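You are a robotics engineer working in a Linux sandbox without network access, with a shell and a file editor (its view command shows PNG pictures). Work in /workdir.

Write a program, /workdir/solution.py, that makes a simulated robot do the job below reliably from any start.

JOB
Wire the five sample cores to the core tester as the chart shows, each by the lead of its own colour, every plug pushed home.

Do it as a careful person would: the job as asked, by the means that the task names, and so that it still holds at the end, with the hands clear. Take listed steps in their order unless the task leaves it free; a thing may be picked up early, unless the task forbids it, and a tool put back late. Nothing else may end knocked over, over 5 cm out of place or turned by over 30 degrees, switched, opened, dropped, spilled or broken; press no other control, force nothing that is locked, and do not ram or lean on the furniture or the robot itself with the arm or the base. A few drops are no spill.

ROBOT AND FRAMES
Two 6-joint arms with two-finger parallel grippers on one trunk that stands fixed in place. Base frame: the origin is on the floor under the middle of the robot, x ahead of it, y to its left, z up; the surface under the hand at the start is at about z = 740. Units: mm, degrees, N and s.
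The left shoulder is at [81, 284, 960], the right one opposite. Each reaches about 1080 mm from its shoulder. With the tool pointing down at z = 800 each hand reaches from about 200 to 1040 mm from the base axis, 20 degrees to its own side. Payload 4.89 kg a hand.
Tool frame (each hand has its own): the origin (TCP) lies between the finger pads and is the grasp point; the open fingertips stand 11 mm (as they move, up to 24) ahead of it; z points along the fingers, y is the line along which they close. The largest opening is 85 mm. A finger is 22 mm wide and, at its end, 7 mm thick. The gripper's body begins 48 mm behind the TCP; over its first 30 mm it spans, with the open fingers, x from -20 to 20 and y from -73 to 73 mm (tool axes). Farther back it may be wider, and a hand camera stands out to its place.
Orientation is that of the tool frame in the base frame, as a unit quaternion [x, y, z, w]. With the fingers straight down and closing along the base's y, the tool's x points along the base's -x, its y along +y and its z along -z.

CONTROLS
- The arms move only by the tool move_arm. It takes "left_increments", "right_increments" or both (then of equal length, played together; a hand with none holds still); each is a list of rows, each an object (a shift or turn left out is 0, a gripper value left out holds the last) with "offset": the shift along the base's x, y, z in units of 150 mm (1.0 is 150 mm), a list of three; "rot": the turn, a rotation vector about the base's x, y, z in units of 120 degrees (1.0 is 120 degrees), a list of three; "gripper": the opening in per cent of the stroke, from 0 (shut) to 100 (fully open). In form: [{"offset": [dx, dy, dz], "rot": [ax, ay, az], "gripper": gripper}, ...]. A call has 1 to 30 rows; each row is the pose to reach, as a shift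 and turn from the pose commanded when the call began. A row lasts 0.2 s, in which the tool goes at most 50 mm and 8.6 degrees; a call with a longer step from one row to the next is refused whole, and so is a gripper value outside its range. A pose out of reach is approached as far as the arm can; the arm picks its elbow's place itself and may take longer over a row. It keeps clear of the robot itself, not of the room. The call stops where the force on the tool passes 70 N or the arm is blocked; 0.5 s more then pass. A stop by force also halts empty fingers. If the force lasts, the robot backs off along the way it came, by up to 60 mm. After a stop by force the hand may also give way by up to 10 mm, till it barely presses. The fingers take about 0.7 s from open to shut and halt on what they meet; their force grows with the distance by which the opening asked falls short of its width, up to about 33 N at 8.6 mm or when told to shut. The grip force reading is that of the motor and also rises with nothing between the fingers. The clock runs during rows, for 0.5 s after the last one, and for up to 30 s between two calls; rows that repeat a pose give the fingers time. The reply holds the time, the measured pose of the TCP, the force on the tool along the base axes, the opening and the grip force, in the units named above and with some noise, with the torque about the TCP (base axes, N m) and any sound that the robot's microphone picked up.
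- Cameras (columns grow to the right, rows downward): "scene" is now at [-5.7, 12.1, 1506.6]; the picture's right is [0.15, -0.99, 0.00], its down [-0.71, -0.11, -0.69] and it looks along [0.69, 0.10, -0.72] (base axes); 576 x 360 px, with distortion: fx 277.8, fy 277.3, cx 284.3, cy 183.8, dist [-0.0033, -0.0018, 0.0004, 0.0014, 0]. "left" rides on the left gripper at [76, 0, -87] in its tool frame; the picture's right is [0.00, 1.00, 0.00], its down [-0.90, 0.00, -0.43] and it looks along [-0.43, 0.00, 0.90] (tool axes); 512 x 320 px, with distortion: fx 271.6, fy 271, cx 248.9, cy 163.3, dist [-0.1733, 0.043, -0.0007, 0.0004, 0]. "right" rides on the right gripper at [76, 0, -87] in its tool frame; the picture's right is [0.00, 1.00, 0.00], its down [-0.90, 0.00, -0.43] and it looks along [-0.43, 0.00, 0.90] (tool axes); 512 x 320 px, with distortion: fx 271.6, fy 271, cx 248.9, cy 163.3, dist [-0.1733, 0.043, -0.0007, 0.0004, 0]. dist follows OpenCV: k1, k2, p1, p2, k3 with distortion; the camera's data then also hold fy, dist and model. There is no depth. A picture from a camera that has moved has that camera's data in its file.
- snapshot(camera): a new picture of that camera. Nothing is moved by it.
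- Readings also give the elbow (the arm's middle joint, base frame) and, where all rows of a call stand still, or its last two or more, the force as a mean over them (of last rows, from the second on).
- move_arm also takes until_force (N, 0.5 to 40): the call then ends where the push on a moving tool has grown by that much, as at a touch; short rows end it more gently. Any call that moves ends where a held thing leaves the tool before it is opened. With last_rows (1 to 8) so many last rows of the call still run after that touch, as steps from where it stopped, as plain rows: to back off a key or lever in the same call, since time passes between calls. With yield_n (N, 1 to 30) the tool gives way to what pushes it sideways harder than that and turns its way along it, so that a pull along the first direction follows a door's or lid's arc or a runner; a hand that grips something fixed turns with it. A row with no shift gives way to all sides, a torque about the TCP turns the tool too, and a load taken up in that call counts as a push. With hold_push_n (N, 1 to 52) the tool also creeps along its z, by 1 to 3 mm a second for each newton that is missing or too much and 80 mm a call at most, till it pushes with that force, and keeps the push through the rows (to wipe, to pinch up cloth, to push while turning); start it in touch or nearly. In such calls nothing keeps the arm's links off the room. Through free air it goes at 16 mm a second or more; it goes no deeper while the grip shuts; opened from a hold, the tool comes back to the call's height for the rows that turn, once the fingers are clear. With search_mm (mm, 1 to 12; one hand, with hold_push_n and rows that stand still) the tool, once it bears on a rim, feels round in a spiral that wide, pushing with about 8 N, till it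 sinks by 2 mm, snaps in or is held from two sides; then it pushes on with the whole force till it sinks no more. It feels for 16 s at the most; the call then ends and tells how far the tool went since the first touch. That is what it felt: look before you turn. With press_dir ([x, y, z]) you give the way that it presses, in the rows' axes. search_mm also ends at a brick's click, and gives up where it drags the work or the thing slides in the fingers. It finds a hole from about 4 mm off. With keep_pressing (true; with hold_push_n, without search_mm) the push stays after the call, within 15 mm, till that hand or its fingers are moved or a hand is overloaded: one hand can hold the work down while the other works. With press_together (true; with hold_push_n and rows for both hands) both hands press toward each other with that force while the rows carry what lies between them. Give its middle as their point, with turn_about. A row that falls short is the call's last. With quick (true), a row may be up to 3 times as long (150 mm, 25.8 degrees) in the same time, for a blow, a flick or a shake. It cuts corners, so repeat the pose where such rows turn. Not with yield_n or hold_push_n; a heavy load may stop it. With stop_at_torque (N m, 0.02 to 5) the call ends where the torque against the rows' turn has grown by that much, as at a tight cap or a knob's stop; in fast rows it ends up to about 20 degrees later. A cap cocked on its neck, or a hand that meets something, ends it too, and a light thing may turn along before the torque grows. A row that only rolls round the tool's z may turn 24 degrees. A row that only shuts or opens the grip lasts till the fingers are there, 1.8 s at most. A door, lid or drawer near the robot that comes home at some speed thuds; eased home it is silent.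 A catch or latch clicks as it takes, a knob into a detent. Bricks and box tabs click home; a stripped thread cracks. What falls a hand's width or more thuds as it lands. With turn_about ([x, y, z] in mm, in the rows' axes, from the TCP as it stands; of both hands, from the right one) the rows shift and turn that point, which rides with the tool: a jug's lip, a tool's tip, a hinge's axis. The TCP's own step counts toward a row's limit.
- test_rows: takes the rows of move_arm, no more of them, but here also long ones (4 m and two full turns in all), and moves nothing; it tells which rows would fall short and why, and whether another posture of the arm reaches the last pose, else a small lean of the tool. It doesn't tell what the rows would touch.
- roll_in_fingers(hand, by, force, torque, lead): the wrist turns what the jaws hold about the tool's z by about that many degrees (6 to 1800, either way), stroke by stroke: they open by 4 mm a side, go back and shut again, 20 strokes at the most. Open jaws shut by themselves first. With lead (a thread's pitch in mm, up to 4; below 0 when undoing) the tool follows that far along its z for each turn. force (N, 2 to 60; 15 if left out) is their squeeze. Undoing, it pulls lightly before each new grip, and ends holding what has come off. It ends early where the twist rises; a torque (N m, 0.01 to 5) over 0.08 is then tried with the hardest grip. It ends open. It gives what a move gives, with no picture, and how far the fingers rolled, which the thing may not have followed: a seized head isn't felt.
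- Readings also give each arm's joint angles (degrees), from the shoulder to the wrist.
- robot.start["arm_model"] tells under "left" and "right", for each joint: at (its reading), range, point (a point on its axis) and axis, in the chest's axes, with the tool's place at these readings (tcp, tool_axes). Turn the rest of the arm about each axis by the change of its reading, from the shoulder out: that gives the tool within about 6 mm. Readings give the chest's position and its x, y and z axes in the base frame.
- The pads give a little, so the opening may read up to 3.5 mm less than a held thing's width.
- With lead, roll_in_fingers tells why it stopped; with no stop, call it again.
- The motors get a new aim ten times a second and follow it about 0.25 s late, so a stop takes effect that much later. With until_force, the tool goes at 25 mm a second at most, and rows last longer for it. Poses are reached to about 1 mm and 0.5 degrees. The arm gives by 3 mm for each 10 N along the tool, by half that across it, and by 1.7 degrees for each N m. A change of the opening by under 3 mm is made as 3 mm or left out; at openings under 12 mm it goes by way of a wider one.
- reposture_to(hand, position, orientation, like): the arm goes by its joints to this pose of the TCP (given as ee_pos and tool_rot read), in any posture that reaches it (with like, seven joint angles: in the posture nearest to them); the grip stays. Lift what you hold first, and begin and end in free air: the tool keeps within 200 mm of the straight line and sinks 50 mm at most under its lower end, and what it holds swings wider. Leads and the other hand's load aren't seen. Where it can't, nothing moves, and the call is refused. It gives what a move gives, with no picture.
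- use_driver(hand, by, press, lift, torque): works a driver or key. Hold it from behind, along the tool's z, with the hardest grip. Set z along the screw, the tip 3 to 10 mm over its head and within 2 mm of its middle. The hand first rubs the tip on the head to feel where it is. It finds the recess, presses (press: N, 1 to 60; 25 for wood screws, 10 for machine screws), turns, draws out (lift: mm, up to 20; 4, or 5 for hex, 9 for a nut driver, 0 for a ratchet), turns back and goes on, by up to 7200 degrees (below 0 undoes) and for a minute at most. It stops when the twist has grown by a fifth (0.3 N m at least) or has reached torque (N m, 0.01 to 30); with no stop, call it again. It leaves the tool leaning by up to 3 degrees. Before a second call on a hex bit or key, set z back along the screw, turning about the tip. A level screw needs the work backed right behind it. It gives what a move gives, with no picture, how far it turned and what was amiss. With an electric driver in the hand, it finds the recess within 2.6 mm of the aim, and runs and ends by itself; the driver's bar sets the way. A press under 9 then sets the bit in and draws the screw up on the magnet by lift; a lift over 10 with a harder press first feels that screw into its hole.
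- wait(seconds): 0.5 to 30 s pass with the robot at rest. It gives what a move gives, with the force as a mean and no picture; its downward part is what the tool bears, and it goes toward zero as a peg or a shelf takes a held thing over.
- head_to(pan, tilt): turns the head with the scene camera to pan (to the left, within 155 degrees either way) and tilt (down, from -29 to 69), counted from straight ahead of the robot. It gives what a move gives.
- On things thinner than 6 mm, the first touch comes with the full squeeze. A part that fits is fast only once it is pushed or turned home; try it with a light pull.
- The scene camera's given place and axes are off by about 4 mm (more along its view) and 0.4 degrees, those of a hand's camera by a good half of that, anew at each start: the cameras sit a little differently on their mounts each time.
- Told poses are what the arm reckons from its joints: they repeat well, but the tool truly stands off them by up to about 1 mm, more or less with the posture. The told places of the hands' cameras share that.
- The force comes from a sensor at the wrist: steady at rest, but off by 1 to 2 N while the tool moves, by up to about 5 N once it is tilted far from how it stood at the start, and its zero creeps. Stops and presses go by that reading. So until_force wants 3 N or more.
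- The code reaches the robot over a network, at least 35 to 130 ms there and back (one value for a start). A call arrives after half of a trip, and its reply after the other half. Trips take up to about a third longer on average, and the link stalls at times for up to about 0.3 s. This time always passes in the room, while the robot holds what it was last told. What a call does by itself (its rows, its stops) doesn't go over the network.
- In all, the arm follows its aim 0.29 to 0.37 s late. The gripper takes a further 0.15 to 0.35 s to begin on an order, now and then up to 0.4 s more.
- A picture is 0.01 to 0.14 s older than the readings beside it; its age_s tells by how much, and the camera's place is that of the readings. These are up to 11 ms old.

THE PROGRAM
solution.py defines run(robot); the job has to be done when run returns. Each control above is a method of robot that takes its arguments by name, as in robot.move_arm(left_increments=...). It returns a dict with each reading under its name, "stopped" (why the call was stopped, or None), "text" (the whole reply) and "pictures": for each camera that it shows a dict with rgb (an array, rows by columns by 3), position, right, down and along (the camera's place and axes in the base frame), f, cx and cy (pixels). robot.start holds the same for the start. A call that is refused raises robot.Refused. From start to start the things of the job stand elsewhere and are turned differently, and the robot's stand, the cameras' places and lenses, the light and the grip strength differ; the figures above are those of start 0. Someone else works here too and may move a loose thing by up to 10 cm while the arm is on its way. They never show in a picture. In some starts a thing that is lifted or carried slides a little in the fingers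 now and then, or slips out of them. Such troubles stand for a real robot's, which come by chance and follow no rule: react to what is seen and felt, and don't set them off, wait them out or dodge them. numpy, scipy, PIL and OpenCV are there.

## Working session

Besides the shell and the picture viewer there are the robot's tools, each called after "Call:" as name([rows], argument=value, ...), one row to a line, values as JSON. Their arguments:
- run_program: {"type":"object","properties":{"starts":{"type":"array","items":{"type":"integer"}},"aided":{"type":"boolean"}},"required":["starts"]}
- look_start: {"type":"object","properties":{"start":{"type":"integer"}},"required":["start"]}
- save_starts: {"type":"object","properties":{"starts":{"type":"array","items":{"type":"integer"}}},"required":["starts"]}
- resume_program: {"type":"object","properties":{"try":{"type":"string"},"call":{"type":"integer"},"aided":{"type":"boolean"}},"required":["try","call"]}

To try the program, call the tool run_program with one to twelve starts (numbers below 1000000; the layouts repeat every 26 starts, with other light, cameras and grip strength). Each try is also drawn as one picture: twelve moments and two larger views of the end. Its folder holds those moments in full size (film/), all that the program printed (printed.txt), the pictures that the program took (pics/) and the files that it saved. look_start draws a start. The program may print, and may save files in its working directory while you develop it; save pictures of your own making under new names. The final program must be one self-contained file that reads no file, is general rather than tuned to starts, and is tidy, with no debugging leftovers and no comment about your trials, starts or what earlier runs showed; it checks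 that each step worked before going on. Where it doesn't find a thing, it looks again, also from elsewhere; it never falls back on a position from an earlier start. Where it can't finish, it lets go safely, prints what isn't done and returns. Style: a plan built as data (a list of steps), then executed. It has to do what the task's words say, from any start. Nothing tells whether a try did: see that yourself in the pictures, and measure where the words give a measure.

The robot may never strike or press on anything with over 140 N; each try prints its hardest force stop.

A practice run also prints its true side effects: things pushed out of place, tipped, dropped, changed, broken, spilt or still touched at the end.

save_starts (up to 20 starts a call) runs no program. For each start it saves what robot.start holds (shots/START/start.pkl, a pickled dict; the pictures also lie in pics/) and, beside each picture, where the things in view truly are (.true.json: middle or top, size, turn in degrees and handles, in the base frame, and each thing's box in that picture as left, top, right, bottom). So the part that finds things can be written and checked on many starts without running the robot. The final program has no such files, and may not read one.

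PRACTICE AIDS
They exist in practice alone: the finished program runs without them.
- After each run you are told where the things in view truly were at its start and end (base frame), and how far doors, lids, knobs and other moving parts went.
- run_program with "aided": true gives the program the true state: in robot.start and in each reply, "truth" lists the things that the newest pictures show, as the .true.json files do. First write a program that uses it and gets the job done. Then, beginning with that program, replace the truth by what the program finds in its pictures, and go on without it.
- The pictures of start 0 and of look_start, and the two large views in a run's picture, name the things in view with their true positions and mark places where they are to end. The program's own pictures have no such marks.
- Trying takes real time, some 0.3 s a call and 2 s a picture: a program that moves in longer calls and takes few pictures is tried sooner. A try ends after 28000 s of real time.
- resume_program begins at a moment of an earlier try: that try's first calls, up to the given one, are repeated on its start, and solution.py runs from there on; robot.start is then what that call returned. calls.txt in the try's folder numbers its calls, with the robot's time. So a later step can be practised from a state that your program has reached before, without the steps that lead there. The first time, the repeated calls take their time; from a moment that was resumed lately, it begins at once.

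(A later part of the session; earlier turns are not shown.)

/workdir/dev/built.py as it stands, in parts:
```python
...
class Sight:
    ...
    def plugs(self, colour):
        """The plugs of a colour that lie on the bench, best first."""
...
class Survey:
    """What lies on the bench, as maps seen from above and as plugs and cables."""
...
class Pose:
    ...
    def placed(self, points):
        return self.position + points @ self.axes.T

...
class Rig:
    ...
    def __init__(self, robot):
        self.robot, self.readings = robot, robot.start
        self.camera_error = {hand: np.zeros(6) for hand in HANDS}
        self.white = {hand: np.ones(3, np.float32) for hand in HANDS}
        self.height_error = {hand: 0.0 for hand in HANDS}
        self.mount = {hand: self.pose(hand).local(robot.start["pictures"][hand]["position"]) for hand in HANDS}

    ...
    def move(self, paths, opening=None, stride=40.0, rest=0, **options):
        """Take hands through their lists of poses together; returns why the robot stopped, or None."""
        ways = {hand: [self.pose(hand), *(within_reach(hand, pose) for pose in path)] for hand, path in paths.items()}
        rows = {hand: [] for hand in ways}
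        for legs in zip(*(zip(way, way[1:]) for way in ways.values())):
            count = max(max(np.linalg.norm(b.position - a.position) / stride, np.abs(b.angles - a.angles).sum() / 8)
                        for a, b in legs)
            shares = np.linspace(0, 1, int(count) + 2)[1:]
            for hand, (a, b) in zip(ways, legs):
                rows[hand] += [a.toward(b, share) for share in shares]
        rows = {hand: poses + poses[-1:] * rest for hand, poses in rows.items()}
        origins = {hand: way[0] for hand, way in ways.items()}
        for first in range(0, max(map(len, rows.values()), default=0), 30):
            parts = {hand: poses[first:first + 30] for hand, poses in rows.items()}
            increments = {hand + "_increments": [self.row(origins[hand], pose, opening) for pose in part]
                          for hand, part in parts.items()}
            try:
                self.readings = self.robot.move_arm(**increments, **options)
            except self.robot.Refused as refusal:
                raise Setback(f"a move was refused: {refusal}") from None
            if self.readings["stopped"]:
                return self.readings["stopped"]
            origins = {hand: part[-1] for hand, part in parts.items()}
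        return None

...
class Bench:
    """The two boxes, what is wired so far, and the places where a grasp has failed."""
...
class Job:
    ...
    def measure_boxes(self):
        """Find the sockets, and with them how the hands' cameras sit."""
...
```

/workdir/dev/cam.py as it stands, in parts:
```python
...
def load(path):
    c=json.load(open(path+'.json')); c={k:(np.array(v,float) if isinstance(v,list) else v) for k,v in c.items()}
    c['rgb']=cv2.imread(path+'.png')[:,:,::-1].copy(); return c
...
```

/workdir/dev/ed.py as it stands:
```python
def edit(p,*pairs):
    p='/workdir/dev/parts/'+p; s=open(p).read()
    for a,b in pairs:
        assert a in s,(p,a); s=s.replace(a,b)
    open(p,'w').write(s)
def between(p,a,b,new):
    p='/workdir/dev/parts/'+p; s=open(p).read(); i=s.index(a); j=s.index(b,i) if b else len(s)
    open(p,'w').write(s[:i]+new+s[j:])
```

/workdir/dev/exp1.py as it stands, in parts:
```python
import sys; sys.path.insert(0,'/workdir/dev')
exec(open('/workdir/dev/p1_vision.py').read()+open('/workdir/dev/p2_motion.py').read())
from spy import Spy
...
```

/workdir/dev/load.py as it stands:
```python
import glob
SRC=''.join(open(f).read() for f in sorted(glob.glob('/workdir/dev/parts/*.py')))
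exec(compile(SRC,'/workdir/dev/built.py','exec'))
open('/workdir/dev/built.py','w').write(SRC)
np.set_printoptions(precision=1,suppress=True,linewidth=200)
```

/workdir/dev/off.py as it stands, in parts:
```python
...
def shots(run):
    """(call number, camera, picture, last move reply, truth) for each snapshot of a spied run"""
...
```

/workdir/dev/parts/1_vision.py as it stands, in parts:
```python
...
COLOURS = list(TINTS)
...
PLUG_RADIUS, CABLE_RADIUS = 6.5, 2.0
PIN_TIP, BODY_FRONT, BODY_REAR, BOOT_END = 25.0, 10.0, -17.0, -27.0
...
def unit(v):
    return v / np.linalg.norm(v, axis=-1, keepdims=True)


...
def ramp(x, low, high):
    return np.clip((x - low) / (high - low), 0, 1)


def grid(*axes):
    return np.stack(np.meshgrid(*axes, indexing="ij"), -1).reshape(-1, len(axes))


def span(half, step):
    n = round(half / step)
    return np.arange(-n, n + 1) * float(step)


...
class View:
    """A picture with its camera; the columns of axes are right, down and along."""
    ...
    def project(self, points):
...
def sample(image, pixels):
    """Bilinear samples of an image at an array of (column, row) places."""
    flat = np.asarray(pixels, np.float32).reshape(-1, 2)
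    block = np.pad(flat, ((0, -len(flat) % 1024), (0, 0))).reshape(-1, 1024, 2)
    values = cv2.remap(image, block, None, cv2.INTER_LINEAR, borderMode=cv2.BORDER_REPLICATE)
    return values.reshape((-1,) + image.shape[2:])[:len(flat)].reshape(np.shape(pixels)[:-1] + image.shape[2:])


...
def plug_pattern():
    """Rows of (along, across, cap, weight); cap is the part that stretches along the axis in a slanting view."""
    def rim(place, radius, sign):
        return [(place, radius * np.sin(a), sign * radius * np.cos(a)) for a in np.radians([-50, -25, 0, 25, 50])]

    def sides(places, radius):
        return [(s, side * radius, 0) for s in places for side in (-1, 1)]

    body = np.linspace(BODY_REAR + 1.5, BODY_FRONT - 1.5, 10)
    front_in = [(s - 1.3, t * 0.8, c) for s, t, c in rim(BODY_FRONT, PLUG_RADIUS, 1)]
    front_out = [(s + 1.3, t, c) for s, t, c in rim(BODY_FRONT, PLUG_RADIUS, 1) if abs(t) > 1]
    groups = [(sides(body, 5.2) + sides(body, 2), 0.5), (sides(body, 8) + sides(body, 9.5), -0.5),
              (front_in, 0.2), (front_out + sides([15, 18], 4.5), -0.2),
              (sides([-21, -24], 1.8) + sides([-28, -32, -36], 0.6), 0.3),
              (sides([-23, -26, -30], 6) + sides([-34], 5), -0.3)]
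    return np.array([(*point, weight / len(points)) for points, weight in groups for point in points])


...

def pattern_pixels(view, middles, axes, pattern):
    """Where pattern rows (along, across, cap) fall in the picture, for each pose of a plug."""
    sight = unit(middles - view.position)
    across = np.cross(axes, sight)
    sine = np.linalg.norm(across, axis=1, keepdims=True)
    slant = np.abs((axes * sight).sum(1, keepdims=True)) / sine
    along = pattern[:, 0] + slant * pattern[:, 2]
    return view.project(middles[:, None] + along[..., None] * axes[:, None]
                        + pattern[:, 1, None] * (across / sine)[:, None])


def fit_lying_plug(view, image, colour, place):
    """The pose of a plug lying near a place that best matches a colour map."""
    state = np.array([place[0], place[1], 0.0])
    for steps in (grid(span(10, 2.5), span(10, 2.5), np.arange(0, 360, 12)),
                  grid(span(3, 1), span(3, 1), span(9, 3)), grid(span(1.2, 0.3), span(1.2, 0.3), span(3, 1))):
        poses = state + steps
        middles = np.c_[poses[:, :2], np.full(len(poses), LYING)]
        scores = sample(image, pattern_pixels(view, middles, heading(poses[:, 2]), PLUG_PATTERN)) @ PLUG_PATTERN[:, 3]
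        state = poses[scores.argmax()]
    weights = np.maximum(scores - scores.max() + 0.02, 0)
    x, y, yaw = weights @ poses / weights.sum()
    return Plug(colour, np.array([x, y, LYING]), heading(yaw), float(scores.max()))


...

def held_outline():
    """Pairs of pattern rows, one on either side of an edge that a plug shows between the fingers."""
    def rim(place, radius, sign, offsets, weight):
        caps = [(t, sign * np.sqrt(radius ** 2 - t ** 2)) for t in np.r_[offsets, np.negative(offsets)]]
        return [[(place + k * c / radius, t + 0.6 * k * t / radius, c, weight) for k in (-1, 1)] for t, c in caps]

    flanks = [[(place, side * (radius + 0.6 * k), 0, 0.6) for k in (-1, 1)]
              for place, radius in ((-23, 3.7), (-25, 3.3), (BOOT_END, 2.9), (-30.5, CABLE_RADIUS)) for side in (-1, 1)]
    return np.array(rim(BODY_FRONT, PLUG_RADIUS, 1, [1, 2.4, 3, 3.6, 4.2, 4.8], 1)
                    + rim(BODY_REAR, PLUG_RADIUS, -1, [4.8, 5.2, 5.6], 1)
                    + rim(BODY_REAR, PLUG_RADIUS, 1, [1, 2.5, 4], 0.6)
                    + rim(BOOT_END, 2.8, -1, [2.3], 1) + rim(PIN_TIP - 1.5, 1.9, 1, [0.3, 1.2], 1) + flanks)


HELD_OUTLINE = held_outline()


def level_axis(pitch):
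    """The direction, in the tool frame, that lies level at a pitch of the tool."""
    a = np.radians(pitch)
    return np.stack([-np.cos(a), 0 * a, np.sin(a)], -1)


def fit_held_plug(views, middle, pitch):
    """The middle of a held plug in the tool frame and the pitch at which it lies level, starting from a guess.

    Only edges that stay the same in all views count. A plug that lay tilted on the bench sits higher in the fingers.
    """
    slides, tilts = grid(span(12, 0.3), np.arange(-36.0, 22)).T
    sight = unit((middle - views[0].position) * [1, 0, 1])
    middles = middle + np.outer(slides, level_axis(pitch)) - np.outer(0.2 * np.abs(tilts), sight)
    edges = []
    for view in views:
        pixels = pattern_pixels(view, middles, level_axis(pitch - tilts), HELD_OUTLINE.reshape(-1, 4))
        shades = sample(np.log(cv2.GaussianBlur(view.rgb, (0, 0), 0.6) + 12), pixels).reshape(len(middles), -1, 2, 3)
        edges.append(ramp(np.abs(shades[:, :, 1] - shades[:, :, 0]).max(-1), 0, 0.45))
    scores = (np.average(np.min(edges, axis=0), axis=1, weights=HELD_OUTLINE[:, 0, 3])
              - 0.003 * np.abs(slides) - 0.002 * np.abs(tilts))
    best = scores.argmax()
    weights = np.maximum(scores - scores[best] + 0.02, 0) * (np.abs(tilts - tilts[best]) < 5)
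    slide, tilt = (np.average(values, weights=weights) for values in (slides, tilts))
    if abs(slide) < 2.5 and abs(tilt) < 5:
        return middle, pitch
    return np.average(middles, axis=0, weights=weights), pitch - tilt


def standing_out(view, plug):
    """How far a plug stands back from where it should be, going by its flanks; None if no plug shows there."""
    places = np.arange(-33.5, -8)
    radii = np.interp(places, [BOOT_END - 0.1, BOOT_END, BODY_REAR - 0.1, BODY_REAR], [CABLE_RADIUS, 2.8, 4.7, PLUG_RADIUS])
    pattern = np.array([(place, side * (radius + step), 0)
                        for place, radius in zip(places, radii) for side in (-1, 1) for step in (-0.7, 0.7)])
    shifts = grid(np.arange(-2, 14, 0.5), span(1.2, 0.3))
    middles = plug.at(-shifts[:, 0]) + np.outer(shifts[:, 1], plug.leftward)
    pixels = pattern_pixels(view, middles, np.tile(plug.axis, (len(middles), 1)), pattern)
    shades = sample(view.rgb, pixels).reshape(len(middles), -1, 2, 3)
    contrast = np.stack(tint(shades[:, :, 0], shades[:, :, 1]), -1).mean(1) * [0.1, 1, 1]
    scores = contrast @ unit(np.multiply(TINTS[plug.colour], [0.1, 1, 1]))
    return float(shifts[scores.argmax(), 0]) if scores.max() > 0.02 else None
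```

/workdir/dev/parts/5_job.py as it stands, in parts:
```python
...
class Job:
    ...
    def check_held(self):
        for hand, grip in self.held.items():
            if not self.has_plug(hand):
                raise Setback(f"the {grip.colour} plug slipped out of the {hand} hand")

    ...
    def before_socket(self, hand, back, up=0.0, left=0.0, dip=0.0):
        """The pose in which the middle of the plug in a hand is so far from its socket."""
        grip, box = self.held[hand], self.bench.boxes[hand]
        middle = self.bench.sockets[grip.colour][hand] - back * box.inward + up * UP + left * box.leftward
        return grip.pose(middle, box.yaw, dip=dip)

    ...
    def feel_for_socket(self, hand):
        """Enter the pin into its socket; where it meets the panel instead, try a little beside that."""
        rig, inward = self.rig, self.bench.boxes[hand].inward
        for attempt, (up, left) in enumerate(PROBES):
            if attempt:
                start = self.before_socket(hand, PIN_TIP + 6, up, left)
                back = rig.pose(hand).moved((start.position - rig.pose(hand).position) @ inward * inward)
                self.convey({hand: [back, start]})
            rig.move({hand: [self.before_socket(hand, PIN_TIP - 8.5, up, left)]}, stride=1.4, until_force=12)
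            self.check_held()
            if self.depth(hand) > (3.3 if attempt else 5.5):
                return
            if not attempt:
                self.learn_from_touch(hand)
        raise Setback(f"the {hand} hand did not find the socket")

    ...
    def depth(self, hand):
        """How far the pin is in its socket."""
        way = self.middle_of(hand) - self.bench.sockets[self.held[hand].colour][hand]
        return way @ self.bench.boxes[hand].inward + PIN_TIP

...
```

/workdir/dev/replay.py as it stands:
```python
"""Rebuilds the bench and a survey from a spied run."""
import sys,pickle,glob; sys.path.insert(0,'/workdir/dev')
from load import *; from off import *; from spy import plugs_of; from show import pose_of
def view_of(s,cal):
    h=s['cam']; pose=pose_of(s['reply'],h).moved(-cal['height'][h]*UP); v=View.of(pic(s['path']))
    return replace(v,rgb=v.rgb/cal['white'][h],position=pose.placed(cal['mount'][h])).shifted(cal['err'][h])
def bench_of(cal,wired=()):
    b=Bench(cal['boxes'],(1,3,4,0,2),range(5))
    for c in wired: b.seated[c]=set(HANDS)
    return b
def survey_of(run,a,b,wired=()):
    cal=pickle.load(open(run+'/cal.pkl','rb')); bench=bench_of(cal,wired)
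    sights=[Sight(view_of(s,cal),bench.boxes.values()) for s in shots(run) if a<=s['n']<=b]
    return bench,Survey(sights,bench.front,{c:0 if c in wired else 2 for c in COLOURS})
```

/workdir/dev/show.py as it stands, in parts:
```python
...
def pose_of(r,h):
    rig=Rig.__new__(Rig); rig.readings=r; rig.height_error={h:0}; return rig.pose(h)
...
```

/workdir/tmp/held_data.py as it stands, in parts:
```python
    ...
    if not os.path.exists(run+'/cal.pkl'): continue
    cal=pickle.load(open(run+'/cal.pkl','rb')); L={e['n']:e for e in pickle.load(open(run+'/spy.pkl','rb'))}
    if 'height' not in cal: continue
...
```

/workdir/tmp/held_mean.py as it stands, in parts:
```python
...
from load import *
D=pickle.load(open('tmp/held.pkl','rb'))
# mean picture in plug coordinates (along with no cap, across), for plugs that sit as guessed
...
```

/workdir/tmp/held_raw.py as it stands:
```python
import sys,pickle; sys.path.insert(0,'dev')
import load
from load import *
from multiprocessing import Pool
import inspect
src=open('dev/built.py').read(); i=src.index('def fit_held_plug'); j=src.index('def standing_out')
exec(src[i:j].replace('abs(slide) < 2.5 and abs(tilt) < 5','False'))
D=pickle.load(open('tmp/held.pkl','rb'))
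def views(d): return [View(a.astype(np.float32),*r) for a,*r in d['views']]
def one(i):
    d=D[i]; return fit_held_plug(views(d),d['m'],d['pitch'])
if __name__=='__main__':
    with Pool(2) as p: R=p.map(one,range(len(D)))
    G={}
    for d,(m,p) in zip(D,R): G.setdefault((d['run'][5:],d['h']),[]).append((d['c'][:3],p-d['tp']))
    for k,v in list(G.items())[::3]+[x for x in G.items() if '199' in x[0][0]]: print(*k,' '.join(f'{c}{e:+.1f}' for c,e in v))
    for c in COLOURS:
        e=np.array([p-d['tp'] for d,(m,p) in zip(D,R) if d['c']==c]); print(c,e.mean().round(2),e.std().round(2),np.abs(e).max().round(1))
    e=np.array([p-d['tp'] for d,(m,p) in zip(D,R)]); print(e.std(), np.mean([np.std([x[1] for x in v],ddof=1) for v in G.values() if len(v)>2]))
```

View /workdir/tmp/h.png

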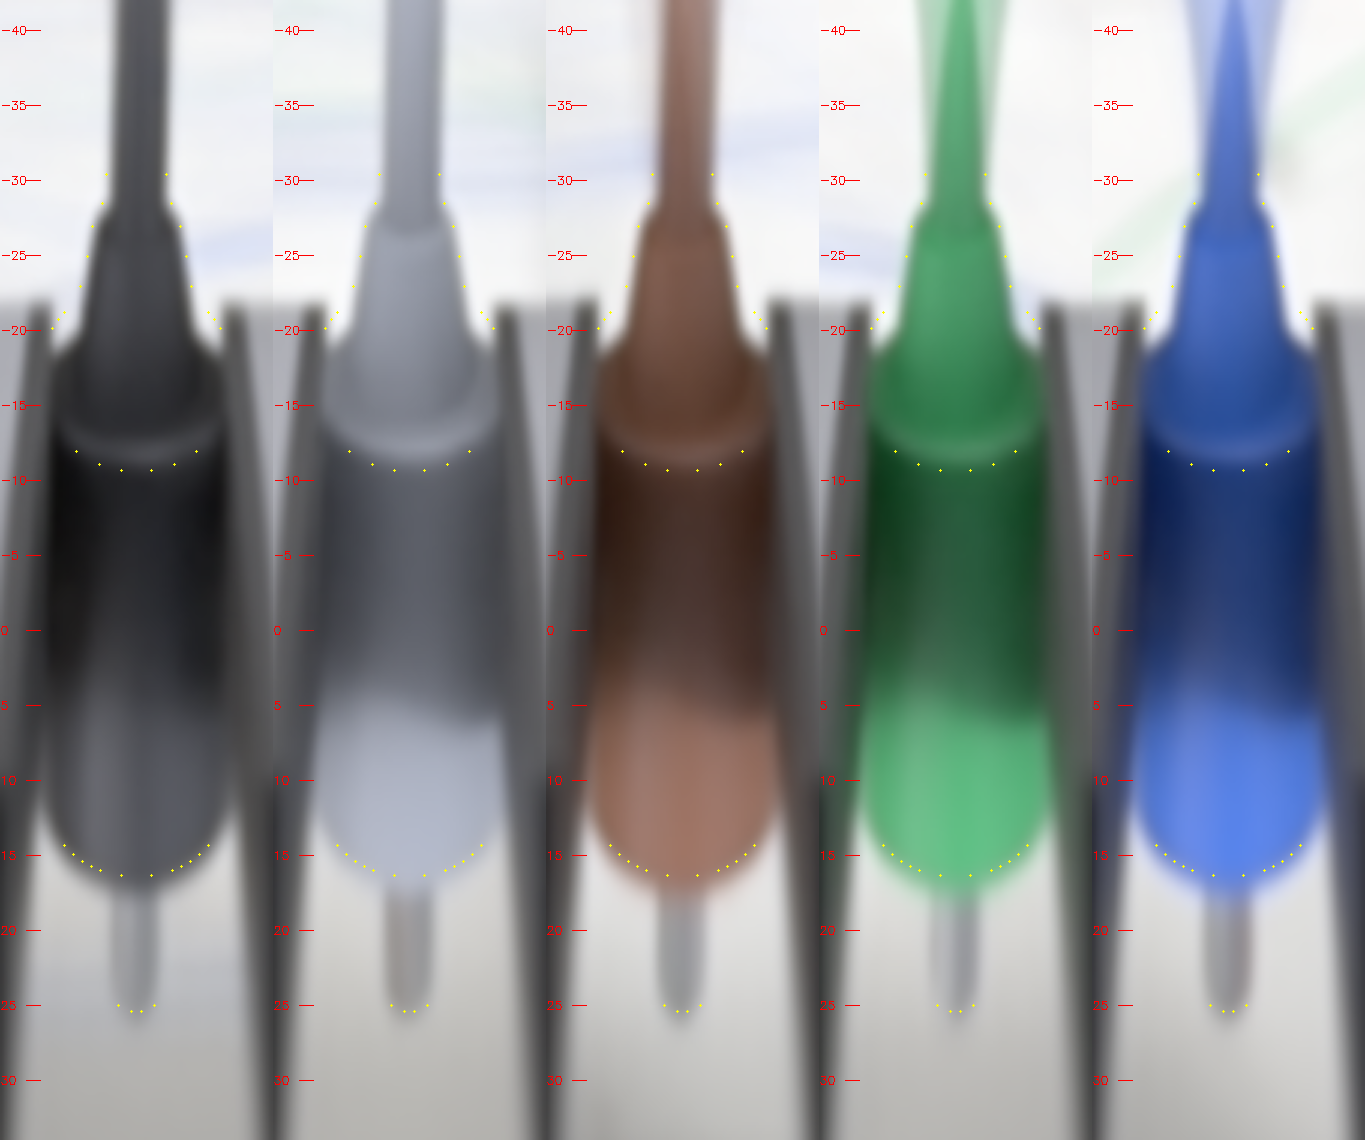

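```bash
cd /workdir; python - <<'E'
import sys; sys.path.insert(0,'dev')
from ed import *
between('1_vision.py','def pattern_pixels(','def fit_lying_plug(','''def pattern_pixels(view, middles, axes, pattern):
    """Where pattern rows (along, across, cap) fall in the picture, for each pose of a plug."""
    sight = middles - view.position
    across = unit(np.cross(axes, sight))
    cap = np.cross(axes, across) * np.sign((axes * sight).sum(1, keepdims=True))
    return view.project(middles[:, None] + pattern[:, :3] @ np.stack([axes, across, cap], 1))


''')
edit('1_vision.py',('cap is the part that stretches along the axis in a slanting view.','cap is toward the side of a rim that a slanting view shows ahead.'))
E
cat > tmp/held_opt.py <<'E'
import sys,pickle; sys.path.insert(0,'dev')
from load import *
from multiprocessing import Pool
D=pickle.load(open('tmp/held.pkl','rb'))
V=[[View(a.astype(np.float32),*r) for a,*r in d['views']] for d in D]
def outline(P):
    def rim(place, radius, sign, offsets, weight):
        caps = [(t, sign * np.sqrt(radius ** 2 - t ** 2)) for t in np.r_[offsets, np.negative(offsets)]]
        return [[(place + P['k']*k * c / radius, t + P['kt'] * k * t / radius, c, weight) for k in (-1, 1)] for t, c in caps]
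    flanks = [[(place, side * (radius+P['dr'] + P['kt'] * k), 0, P['wf']) for k in (-1, 1)]
              for place, radius in ((-23, 3.7), (-25, 3.3), (BOOT_END, 2.9), (-30.5, CABLE_RADIUS)) for side in (-1, 1)]
    return np.array(rim(P['front'], PLUG_RADIUS, 1, [1, 2.4, 3, 3.6, 4.2, 4.8], 1)
                    + rim(P['sh'], PLUG_RADIUS, -1, [4.8, 5.2, 5.6], P['ws'])
                    + rim(P['rear'], PLUG_RADIUS, 1, [1, 2.5, 4], P['wr'])
                    + rim(P['boot'], 2.8, -1, [2.3], P['wb']) + rim(P['pin'], 1.9, 1, [0.3, 1.2], P['wp']) + flanks)
def fit(views,middle,pitch,P):
    O=outline(P)
    slides, tilts = grid(span(13, 0.3), np.arange(-16.0, 14)).T
    sight = unit((middle - views[0].position) * [1, 0, 1])
    middles = middle + np.outer(slides, level_axis(pitch)) - np.outer(P['up'] * np.abs(tilts), sight)
    edges = []
    for view in views:
        pixels = pattern_pixels(view, middles, level_axis(pitch - tilts), O.reshape(-1, 4))
        shades = sample(np.log(cv2.GaussianBlur(view.rgb, (0, 0), P['blur']) + P['c']), pixels).reshape(len(middles), -1, 2, 3)
        e=np.abs(shades[:, :, 1] - shades[:, :, 0]).max(-1)
        edges.append(np.tanh(e/P['sat']) if P['tanh'] else ramp(e, 0, P['sat']))
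    scores = (np.average(np.min(edges, axis=0), axis=1, weights=O[:, 0, 3]) - 0.003 * np.abs(slides) - P['pt'] * np.abs(tilts))
    best = scores.argmax()
    weights = np.maximum(scores - scores[best] + P['soft'], 0) * (np.abs(tilts - tilts[best]) < 5)
    slide, tilt = (np.average(values, weights=weights) for values in (slides, tilts))
    return np.average(middles, axis=0, weights=weights), pitch - tilt
def one(a):
    i,P=a; d=D[i]; m,p=fit(V[i],d['m'],d['pitch'],P); return p-d['tp'],(m-d['tm'])@level_axis(d['pitch'])
P0=dict(k=1,kt=.6,dr=0,wf=.6,front=10,sh=-17,ws=1,rear=-17,wr=.6,boot=-27,wb=1,pin=23.5,wp=1,up=.2,blur=.6,c=12,sat=.45,tanh=0,pt=.002,soft=.02)
def ev(pool,P,show=False):
    R=np.array(pool.map(one,[(i,P) for i in range(len(D))],chunksize=20)); e=R[:,0]
    L=np.mean(np.abs(e)**3)**(1/3)
    if show: print('L3 %.2f mean %.2f sd %.2f max %.1f slide %.2f %.2f'%(L,e.mean(),e.std(),np.abs(e).max(),R[:,1].mean(),R[:,1].std()),[round(e[[d['c']==c for d in D]].mean(),1).item() for c in COLOURS],[(int(i),round(e[i].item(),1)) for i in np.argsort(-np.abs(e))[:6]],flush=True)
    return L
if __name__=='__main__':
    cv2.setNumThreads(1)
    with Pool(2) as pool:
        for a in sys.argv[1:]:
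            print(a,end=' '); ev(pool,{**P0,**eval('dict(%s)'%a)},True)
E
time OMP_NUM_THREADS=1 python tmp/held_opt.py "" "tanh=1" "c=60,sat=.3" "c=60,sat=.3,tanh=1" "wr=0" "wp=2"
```

```text
 L3 1.87 mean 1.40 sd 0.78 max 8.0 slide 0.22 0.52 [1.4, 1.8, 1.0, 1.4, 1.3] [(130, 8.0), (200, 5.7), (312, 4.7), (176, 3.4), (28, 3.3), (164, 3.2)]
tanh=1 L3 2.12 mean 1.53 sd 0.89 max 8.8 slide 0.13 0.52 [1.6, 2.0, 0.9, 1.6, 1.5] [(200, 8.8), (130, 7.6), (312, 7.5), (110, 3.5), (320, 3.3), (245, 3.2)]
c=60,sat=.3 L3 1.53 mean 1.17 sd 0.69 max 5.5 slide 0.21 0.53 [1.2, 1.5, 0.9, 1.2, 1.0] [(200, 5.5), (312, 4.4), (40, 3.2), (130, 3.2), (176, 3.0), (316, 2.9)]
c=60,sat=.3,tanh=1 L3 1.73 mean 1.26 sd 0.77 max 6.9 slide 0.15 0.51 [1.3, 1.7, 0.8, 1.3, 1.1] [(200, 6.9), (130, 5.7), (312, 5.6), (316, 3.2), (320, 3.1), (322, 2.9)]
wr=0 L3 2.93 mean 1.79 sd 1.59 max 9.4 slide 0.17 0.55 [2.1, 2.4, 0.8, 2.0, 1.6] [(176, 9.4), (316, 9.0), (130, 8.8), (178, 7.8), (74, 7.2), (112, 7.0)]
wp=2 L3 2.36 mean 1.38 sd 1.01 max 13.6 slide 0.22 0.53 [1.3, 1.9, 1.0, 1.4, 1.2] [(312, 13.6), (130, 8.4), (200, 4.7), (343, 3.5), (245, 3.2), (176, 3.1)]
real	0m43.451s
user	1m5.199s
sys	0m17.578s
```

```bash
cd /workdir; cat > tmp/held_cd.py <<'E'
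import sys; sys.path.insert(0,'tmp')
from held_opt import *
cv2.setNumThreads(1)
P={**P0,'c':80,'sat':.25}
steps=dict(front=.4,sh=.5,rear=.5,boot=.5,pin=.5,dr=.15,k=.25,kt=.15,wf=.3,ws=.4,wr=.3,wb=.5,wp=.4,sat=.06,c=40,pt=.001,soft=.01,up=.08,blur=.2)
with Pool(2) as pool:
    best=ev(pool,P,True)
    for it in range(2):
        for k,s in steps.items():
            for sg in(-1,1):
                moved=False
                while True:
                    Q={**P,k:round(P[k]+sg*s,4)}
                    if k not in('sh','rear','boot','dr') and Q[k]<=0: break
                    L=ev(pool,Q)
                    if L<best-.008: best,P,moved=L,Q,True
                    else: break
                if moved: print(k,P[k],round(best,3),flush=True); break
        print(P); ev(pool,P,True)
E
OMP_NUM_THREADS=1 timeout 570 python tmp/held_cd.py
```

```text
L3 1.45 mean 1.11 sd 0.66 max 5.0 slide 0.23 0.53 [1.1, 1.4, 0.9, 1.2, 1.0] [(200, 5.0), (312, 4.0), (40, 3.3), (176, 3.0), (130, 2.7), (316, 2.7)]
front 9.6 1.161
rear -16.5 0.892
boot -25.5 0.798
ws 0.6 0.759
wr 1.2 0.708
pt 0.006 0.638
{'k': 1, 'kt': 0.6, 'dr': 0, 'wf': 0.6, 'front': 9.6, 'sh': -17, 'ws': 0.6, 'rear': -16.5, 'wr': 1.2, 'boot': -25.5, 'wb': 1, 'pin': 23.5, 'wp': 1, 'up': 0.2, 'blur': 0.6, 'c': 80, 'sat': 0.25, 'tanh': 0, 'pt': 0.006, 'soft': 0.02}
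L3 0.64 mean 0.16 sd 0.52 max 1.7 slide 0.20 0.48 [0.2, 0.3, -0.2, 0.3, 0.1] [(271, 1.7), (58, -1.6), (68, -1.4), (43, 1.4), (176, 1.4), (269, 1.4)]
pin 23.0 0.613
k 1.25 0.604
wb 0.5 0.59
```

```bash
cd /workdir; python - <<'E'
import sys; sys.path.insert(0,'dev')
from ed import *
between('1_vision.py','def held_outline(','HELD_OUTLINE = ','''def held_outline():
    """Pairs of pattern rows, one on either side of an edge that a plug shows between the fingers."""
    def rim(place, radius, sign, offsets, weight):
        caps = [(t, sign * np.sqrt(radius ** 2 - t ** 2)) for t in np.r_[offsets, np.negative(offsets)]]
        return [[(place + 1.25 * k * c / radius, t + 0.6 * k * t / radius, c, weight) for k in (-1, 1)]
                for t, c in caps]

    flanks = [[(place, side * (radius + 0.6 * k), 0, 0.6) for k in (-1, 1)] for side in (-1, 1)
              for place, radius in ((-23, 3.7), (-25, 3.3), (BOOT_END, 2.9), (-30.5, CABLE_RADIUS))]
    return np.array(rim(BODY_FRONT - 0.4, PLUG_RADIUS, 1, [1, 2.4, 3, 3.6, 4.2, 4.8], 1)
                    + rim(BODY_REAR, PLUG_RADIUS, -1, [4.8, 5.2, 5.6], 0.6)
                    + rim(BODY_REAR + 0.5, PLUG_RADIUS, 1, [1, 2.5, 4], 1.2)
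                    + rim(BOOT_END + 1.5, 2.8, -1, [2.3], 0.5) + rim(PIN_TIP - 2, 1.9, 1, [0.3, 1.2], 1) + flanks)


''')
between('1_vision.py','def fit_held_plug(','def standing_out(','''def fit_held_plug(views, middle, pitch):
    """The middle of a held plug in the tool frame and the pitch at which it lies level, starting from a guess.

    Only edges that stay the same in all views count. A tilted plug sits higher in the fingers.
    """
    slides, tilts = grid(span(15, 0.3), np.arange(-36.0, 22)).T
    sight = unit((middle - views[0].position) * [1, 0, 1])
    middles = middle + np.outer(slides, level_axis(pitch)) - np.outer(0.2 * np.abs(tilts), sight)
    edges = []
    for view in views:
        pixels = pattern_pixels(view, middles, level_axis(pitch - tilts), HELD_OUTLINE.reshape(-1, 4))
        shades = sample(np.log(cv2.GaussianBlur(view.rgb, (0, 0), 0.6) + 80), pixels).reshape(len(middles), -1, 2, 3)
        edges.append(ramp(np.abs(shades[:, :, 1] - shades[:, :, 0]).max(-1), 0, 0.25))
    scores = (np.average(np.min(edges, axis=0), axis=1, weights=HELD_OUTLINE[:, 0, 3])
              - 0.003 * np.abs(slides) - np.interp(np.abs(tilts), [0, 10, 36], [0, 0.06, 0.08]))
    best = scores.argmax()
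    weights = np.maximum(scores - scores[best] + 0.02, 0) * (np.abs(tilts - tilts[best]) < 5)
    slide, tilt = (np.average(values, weights=weights) for values in (slides, tilts))
    if abs(slide) < 2 and abs(tilt) < 2:
        return middle, pitch
    return np.average(middles, axis=0, weights=weights), pitch - tilt


''')
edit('5_job.py',('''            rig.move({hand: [self.before_socket(hand, PIN_TIP - 8.5, up, left)]}, stride=1.4, until_force=12)
            self.check_held()
            if self.depth(hand) > (3.3 if attempt else 5.5):
''','''            stopped = rig.move({hand: [self.before_socket(hand, PIN_TIP - 8.5, up, left)]}, stride=1.4, until_force=12)
            self.check_held()
            if not stopped or self.depth(hand) > (3.3 if attempt else 5.5):
'''))
E
OMP_NUM_THREADS=1 python tmp/held_eval.py; OMP_NUM_THREADS=1 python tmp/held_raw.py | tail -6;  cat tmp/insp.py | head -30
```

```text
24 014_start11 167 left black guess 6 true 15 fit 14 true-guess [-0.6  1.  -2. ] true-fit [ 0.2  1.  -0.9]
28 014_start12 48 left black guess 6 true 6 fit 6 true-guess [-4.3 -0.   0.5] true-fit [-0.1 -0.   0.1]
32 014_start12 286 left blue guess 6 true 8 fit 7 true-guess [-1.6  0.4 -0.5] true-fit [ 1.   0.4 -0.6]
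34 014_start12 323 left brown guess 12 true 16 fit 15 true-guess [-0.8 -0.5 -1.2] true-fit [ 0.5 -0.5 -1.1]
42 014_start18 149 left brown guess 6 true 4 fit 3 true-guess [-0.  -0.5 -0.3] true-fit [ 0.7 -0.5 -0.1]
43 014_start18 150 right brown guess 6 true 8 fit 9 true-guess [0.5 1.8 0.5] true-fit [0.1 1.8 1. ]
45 014_start18 183 right green guess 6 true 4 fit 3 true-guess [0.3 1.1 0.3] true-fit [0.5 1.1 0.6]
50 014_start5 116 left grey guess 6 true 6 fit 6 true-guess [-2.  -0.3  0.6] true-fit [ 0.2 -0.3  0.4]
61 016_start0 126 right black guess 6 true 6 fit 6 true-guess [-1.4 -0.2  0.6] true-fit [ 0.7 -0.2  0.4]
78 016_start10 185 left grey guess 6 true 4 fit 4 true-guess [ 0.6  0.2 -0.6] true-fit [ 0.4  0.2 -0.3]
87 016_start13 117 right black guess 6 true 6 fit 6 true-guess [-3.7  0.4 -0. ] true-fit [ 0.1  0.4 -0.4]
109 017_start1 139 right blue guess 6 true 4 fit 4 true-guess [ 0.4  0.2 -0.2] true-fit [1.4 0.2 0. ]
115 017_start1 238 right grey guess 6 true 3 fit 3 true-guess [ 0.7 -0.3 -0.4] true-fit [ 1.4 -0.3 -0.1]
116 017_start16 86 left black guess 6 true 15 fit 15 true-guess [ 1.1  0.8 -2.3] true-fit [ 1.1  0.8 -1.1]
184 018_start144 228 left black guess 6 true 6 fit 6 true-guess [-1.9  0.2  0.2] true-fit [ 0.3  0.2 -0. ]
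203 018_start199 93 right blue guess 6 true 6 fit 6 true-guess [ 3.1 -0.5 -0.7] true-fit [ 0.7 -0.5 -0.5]
210 018_start227 102 left black guess 6 true 2 fit 3 true-guess [-0.2 -0.1  0.2] true-fit [-0.1 -0.1  0.6]
212 018_start227 135 left brown guess 6 true 1 fit 1 true-guess [ 1.   0.3 -0.6] true-fit [0.7 0.3 0.2]
216 018_start227 201 left blue guess 6 true 4 fit 3 true-guess [ 0.9 -1.1 -0.2] true-fit [ 0.7 -1.1  0.2]
245 018_start308 190 right green guess 6 true 7 fit 8 true-guess [ 0.5 -0.6 -1.4] true-fit [ 1.9 -0.6 -1.2]
247 018_start308 239 right brown guess 6 true 3 fit 4 true-guess [0.9 0.9 1. ] true-fit [0.5 0.9 1.4]
270 018_start54 91 left blue guess 6 true 6 fit 6 true-guess [-5.3  0.5  1.2] true-fit [0.5 0.5 0.7]
287 018_start82 158 right green guess 6 true 2 fit 3 true-guess [-1.1  0.7 -0.3] true-fit [0.1 0.7 0.1]
297 019_start13 120 right grey guess 6 true 4 fit 3 true-guess [ 0.2 -0.2 -0.2] true-fit [ 0.  -0.2  0.2]
298 019_start13 152 left brown guess 6 true -1 fit -2 true-guess [ 0.3  0.  -0.9] true-fit [0.8 0.  0.2]
302 019_start16 48 left black guess 6 true 6 fit 6 true-guess [-3.6 -0.8  0.4] true-fit [ 0.6 -0.8 -0.1]
334 019_start21 59 left black guess 6 true 6 fit 6 true-guess [-11.9   0.2   1. ] true-fit [ 0.7  0.2 -0.3]
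brown 0.23 0.58 2.0
black 0.18 0.59 2.1
grey 0.21 0.46 1.7
blue 0.32 0.59 3.3
green 0.41 0.59 3.5
0.5706098655054582 0.49398307942257713
import sys; sys.path.insert(0,'/workdir/dev')
from replay import *
from collections import defaultdict
R=defaultdict(list)
for run in sorted(glob.glob('runs/01[1-9]_*')):
    cal=pickle.load(open(run+'/cal.pkl','rb')); bench=bench_of(cal)
    for s in shots(run):
        if s['tag']!='inspect' and (not s['tag'].endswith('survey_bench') or s['reply'][s['cam']+'_ee_pos'][0]<800 or s['n']>280): continue
        h=s['cam']; box=bench.boxes[h]; T=[t for t in plugs_of(s['truth']) if t[1][2]>780]
        if not T: continue
        v=view_of(s,cal)
        for c in COLOURS:
            p=Plug(c,bench.sockets[c][h]-HOME*box.inward,box.inward)
            there=any(np.linalg.norm(t[1]-p.middle)<5 for t in T)
            R[s['tag']=='inspect',c,h,there].append(standing_out(v,p))
for k in sorted(R):
    x=np.array([a for a in R[k] if a is not None]); print(k,len(R[k]),'none',len(R[k])-len(x),*(np.percentile(x,[0,10,50,90,100]) if len(x) else []))
```

```bash
cd /workdir; OMP_NUM_THREADS=1 python tmp/blk.py black,grey,brown | grep -v "^   F"
```

```text
black _bench 55 scores pct [0.8 0.9 0.9 0.9 1. ] err [0.8 0.1] [0.8 1.1] [2.5 2.7] false 3
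   T 018_start144 25 0.83 [836. 261. 746.]
   T 017_start1 25 0.86 [840. 229. 746.]
   T 018_start281 25 0.86 [812. 280. 746.]
   T 018_start227 26 0.87 [ 808. -189.  746.]
black locate 73 scores pct [0.8 0.8 0.8 0.9 1. ] err [0.1 0.3] [0.6 0.7] [1.6 2.2] false 9
   T 018_start144 215 0.82 [831. 294. 747.]
   T 017_start6 31 0.83 [798. 233. 746.]
   T 016_start0 31 0.83 [778. 225. 747.]
   T 016_start10 40 0.83 [847. 342. 747.]
grey _bench 59 scores pct [0.  0.7 0.8 0.8 0.9] err [ 0.7 -0.3] [1.  1.2] [2.8 2.7] false 0
   T 017_start3 26 0 [862. 253. 746.]
   T 017_start3 25 0.62 [862. 253. 746.]
   T 016_start13 26 0.77 [ 710. -315.  746.]
   T 017_start1 28 0.78 [641. 275. 746.]
grey locate 62 scores pct [0.9 0.9 1.  1.  1. ] err [0.7 0.1] [0.7 0.5] [3.3 1.2] false 6
   T 018_start54 208 0.88 [653. 362. 747.]
   T 014_start18 207 0.95 [ 706. -328.  747.]
   T 016_start10 173 0.96 [598. 202. 747.]
   T 017_start1 196 0.96 [ 619. -238.  747.]
brown _bench 75 scores pct [0.8 0.8 0.9 0.9 0.9] err [ 0.4 -0.1] [0.8 1.1] [2.4 2.4] false 0
   T 018_start308 28 0.79 [752. 250. 746.]
   T 018_start111 28 0.8 [719. 164. 747.]
   T 014_start11 29 0.83 [ 741. -289.  746.]
   T 017_start3 28 0.86 [747. 463. 746.]
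brown locate 70 scores pct [0.8 0.8 0.9 0.9 1. ] err [ 0.1 -0. ] [0.6 0.5] [1.7 1.2] false 4
   T 017_start6 63 0.75 [833. 180. 746.]
   T 014_start12 252 0.85 [697. 292. 747.]
   T 018_start171 85 0.85 [838. 270. 747.]
   T 014_start12 224 0.87 [693. 305. 747.]
```

```bash
cd /workdir; cat > tmp/gain.py <<'E'
import sys,pickle; sys.path.insert(0,'dev')
from replay import *
from multiprocessing import Pool
class Fake:
    class Refused(Exception): pass
    def __init__(s,run,level):
        s.L=pickle.load(open(run+'/spy.pkl','rb')); s.S={x['n']:x for x in shots(run)}; s.i=0
        st=int(run.split('start')[1]); s.gain={}
        for h in HANDS:
            im=pic([x for x in s.S.values() if x['cam']==h and x['tag'].endswith('survey_bench')][0]['path'])['rgb']
            s.gain[h]=level/np.median(im[:150].mean(2))
        cal=pickle.load(open(run+'/cal.pkl','rb')); r=s.L[0]['reply']; s.cal=cal
        s.start={**r,'pictures':{h:{'position':pose_of(r,h).placed(cal['mount'][h])} for h in HANDS}}
        s.used=set(); s.moves=[e for e in s.L if e['name']=='move_arm']
    def move_arm(s,**k):
        e=s.moves[s.i]; s.i+=1; s.n=e['n']; return e['reply']
    def snapshot(s,camera):
        x=next(x for n,x in s.S.items() if n>s.n and x['cam']==camera); p=pic(x['path']); s.truth=x['truth']
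        p['rgb']=np.clip(p['rgb']*s.gain[camera],0,255).round(); return {'pictures':{camera:p}}
def one(a):
    run,level=a; f=Fake(run,level); job=Job(f); job.rig.travel=job.rig.move=(lambda paths,**k: setattr(job.rig,'readings',f.move_arm()))
    try: job.measure_boxes()
    except Exception as e: return run,level,'FAIL',repr(e)
    job.bench=Bench(job.boxes,job.cores,range(5))
    err=[(job.boxes[h].middle-f.cal['boxes'][h].middle).round(1).tolist() for h in HANDS]
    sights=[]
    for k in range(2):
        job.rig.readings=f.move_arm(); sights+=[job.sight(h) for h in HANDS]
    sv=Survey(sights,job.bench.front,{c:2 for c in COLOURS})
    return run[5:],level,job.cores==(1,3,4,0,2),err,{c:[round(p.score,2) for p in P] for c,P in sv.plugs.items() if len(P)<2 or P[1].score<.8}
cv2.setNumThreads(1)
with Pool(2) as p:
    for x in p.map(one,[(r,int(l)) for l in sys.argv[1:] for r in sorted(glob.glob('runs/019_*'))]): print(*x)
E
OMP_NUM_THREADS=1 python tmp/gain.py 80 170 250 280
```

```text
019_start13 80 True [[-0.0, 0.0, 0.0], [0.0, 0.0, 0.0]] {'grey': [0.91, 0.77]}
019_start16 80 True [[0.0, -0.0, 0.0], [0.0, -0.0, 0.0]] {'grey': [0.84, 0.79]}
019_start199 80 True [[-0.0, -0.0, 0.0], [-0.0, 0.0, 0.0]] {}
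019_start2 80 True [[-0.0, 0.0, 0.0], [-0.0, 0.0, 0.0]] {'grey': [0.85, 0.79]}
019_start21 80 True [[-0.0, -0.0, 0.0], [-0.0, -0.0, 0.0]] {}
019_start24 80 True [[-0.0, -0.0, 0.0], [0.0, 0.0, 0.0]] {'grey': [0.82, 0.72]}
019_start13 170 True [[0.0, -0.0, 0.0], [0.0, -0.0, 0.0]] {}
019_start16 170 True [[-0.0, -0.0, 0.0], [0.0, 0.0, 0.0]] {}
019_start199 170 True [[-0.0, -0.0, 0.0], [-0.0, 0.0, 0.0]] {}
019_start2 170 True [[-0.0, 0.0, 0.0], [-0.0, 0.0, 0.0]] {}
019_start21 170 True [[-0.0, -0.0, 0.0], [-0.0, -0.0, 0.0]] {}
019_start24 170 True [[-0.0, 0.0, 0.0], [-0.0, 0.0, 0.0]] {'grey': [0.8, 0.69]}
019_start13 250 True [[0.0, -0.0, 0.0], [0.1, 0.0, 0.0]] {'grey': [0.95]}
019_start16 250 True [[0.0, -0.0, 0.0], [0.0, 0.0, 0.0]] {'grey': [0.92]}
019_start199 250 True [[0.0, -0.0, 0.0], [0.0, -0.0, 0.0]] {}
019_start2 250 True [[0.0, -0.0, 0.0], [0.1, 0.0, 0.0]] {'brown': [], 'black': [0.98], 'grey': []}
019_start21 250 True [[0.0, -0.0, 0.0], [0.0, -0.0, 0.0]] {'grey': [0.89]}
019_start24 250 True [[0.0, -0.0, 0.0], [0.0, 0.0, 0.0]] {'grey': []}
019_start13 280 True [[0.1, -0.1, 0.0], [0.1, 0.0, 0.0]] {'brown': [0.99], 'black': [1.0, 0.69], 'grey': [0.74]}
019_start16 280 True [[0.1, -0.0, 0.0], [0.1, 0.0, 0.0]] {'grey': []}
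019_start199 280 True [[0.0, -0.0, 0.0], [0.1, 0.0, 0.0]] {'grey': [0.78]}
019_start2 280 True [[0.1, -0.1, 0.0], [0.2, 0.1, 0.0]] {'brown': [0.71], 'black': [0.9], 'grey': []}
019_start21 280 True [[0.0, -0.0, 0.0], [0.0, -0.0, 0.0]] {'brown': [0.99], 'black': [1.0], 'grey': []}
019_start24 280 True [[0.1, -0.1, 0.0], [0.1, 0.0, 0.0]] {'brown': [], 'black': [], 'grey': []}
```

```bash
cd /workdir; python - <<'E'
import sys,pickle; sys.path.insert(0,'dev')
from replay import *
for run in sorted(glob.glob('runs/01[4-9]_*')):
    S=[s for s in shots(run) if s['tag'].endswith('survey_bench')]
    print(run[5:],*[(h[0],np.median(pic([s for s in S if s['cam']==h][1]['path'])['rgb'][:150].reshape(-1,3),axis=0).astype(int).tolist()) for h in HANDS],end=' | ')
S=[s for s in shots('runs/014_start18') if s['cam']=='left']
ims=[cv2.imread(s['path']+'.png') for s in S if s['tag'].endswith('survey_bench')][:2]+[cv2.imread('runs/014_start18/pics/119_left.png'),cv2.imread('shots/23/pics/000_scene.png')[20:340,32:544]]
cv2.imwrite('tmp/h.png',np.vstack([np.hstack(ims[:2]),np.hstack(ims[2:])]))
E
```

```text
014_start11 ('l', [172, 167, 148]) ('r', [138, 136, 120]) | 014_start12 ('l', [151, 145, 131]) ('r', [180, 177, 162]) | 014_start18 ('l', [235, 230, 205]) ('r', [195, 182, 157]) | 014_start5 ('l', [184, 181, 166]) ('r', [169, 161, 147]) | Traceback (most recent call last):
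  File "<stdin>", line 4, in <module>
  File "/workdir/dev/off.py", line 7, in shots
    L=pickle.load(open(f'{run}/spy.pkl','rb')); files=[f[:-4] for f in sorted(glob.glob(f'{run}/pics/*.png'),key=lambda f:int(f.split('/')[-1].split('_')[0])) if '/000_' not in f]
                  ~~~~^^^^^^^^^^^^^^^^^^^^^^^
FileNotFoundError: [Errno 2] No such file or directory: 'runs/015_start27/spy.pkl'
```

View /workdir/tmp/h.png

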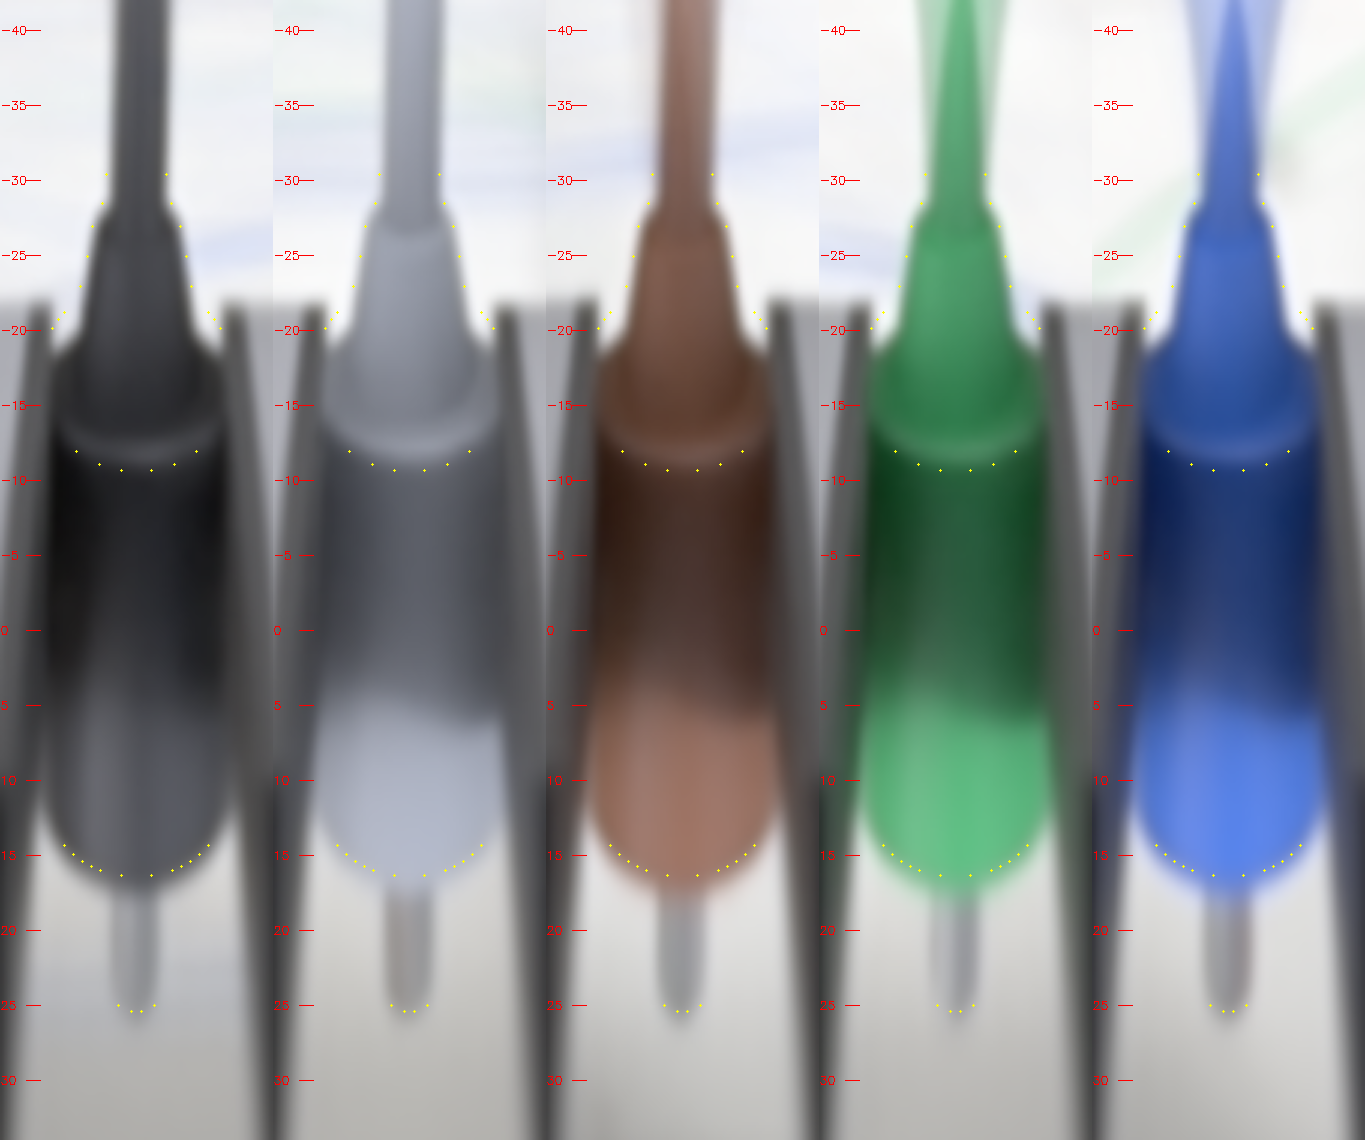

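Call:
save_starts(starts=[2000,2001,2002,2003,2004,2005,2006,2007,2008,2009,2010,2011,2012,2013,2014,2015,2016,2017,2018,2019])

```text
shots/2000: start.pkl, pics/000_scene.true.json, pics/000_right.true.json, pics/000_left.true.json
shots/2001: start.pkl, pics/000_scene.true.json, pics/000_right.true.json, pics/000_left.true.json
shots/2002: start.pkl, pics/000_scene.true.json, pics/000_right.true.json, pics/000_left.true.json
shots/2003: start.pkl, pics/000_scene.true.json, pics/000_right.true.json, pics/000_left.true.json
shots/2004: start.pkl, pics/000_scene.true.json, pics/000_right.true.json, pics/000_left.true.json
shots/2005: start.pkl, pics/000_scene.true.json, pics/000_right.true.json, pics/000_left.true.json
shots/2006: start.pkl, pics/000_scene.true.json, pics/000_right.true.json, pics/000_left.true.json
shots/2007: start.pkl, pics/000_scene.true.json, pics/000_right.true.json, pics/000_left.true.json
shots/2008: start.pkl, pics/000_scene.true.json, pics/000_right.true.json, pics/000_left.true.json
shots/2009: start.pkl, pics/000_scene.true.json, pics/000_right.true.json, pics/000_left.true.json
shots/2010: start.pkl, pics/000_scene.true.json, pics/000_right.true.json, pics/000_left.true.json
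shots/2011: start.pkl, pics/000_scene.true.json, pics/000_right.true.json, pics/000_left.true.json
shots/2012: start.pkl, pics/000_scene.true.json, pics/000_right.true.json, pics/000_left.true.json
shots/2013: start.pkl, pics/000_scene.true.json, pics/000_right.true.json, pics/000_left.true.json
shots/2014: start.pkl, pics/000_scene.true.json, pics/000_right.true.json, pics/000_left.true.json
shots/2015: start.pkl, pics/000_scene.true.json, pics/000_right.true.json, pics/000_left.true.json
shots/2016: start.pkl, pics/000_scene.true.json, pics/000_right.true.json, pics/000_left.true.json
shots/2017: start.pkl, pics/000_scene.true.json, pics/000_right.true.json, pics/000_left.true.json
shots/2018: start.pkl, pics/000_scene.true.json, pics/000_right.true.json, pics/000_left.true.json
shots/2019: start.pkl, pics/000_scene.true.json, pics/000_right.true.json, pics/000_left.true.json
```

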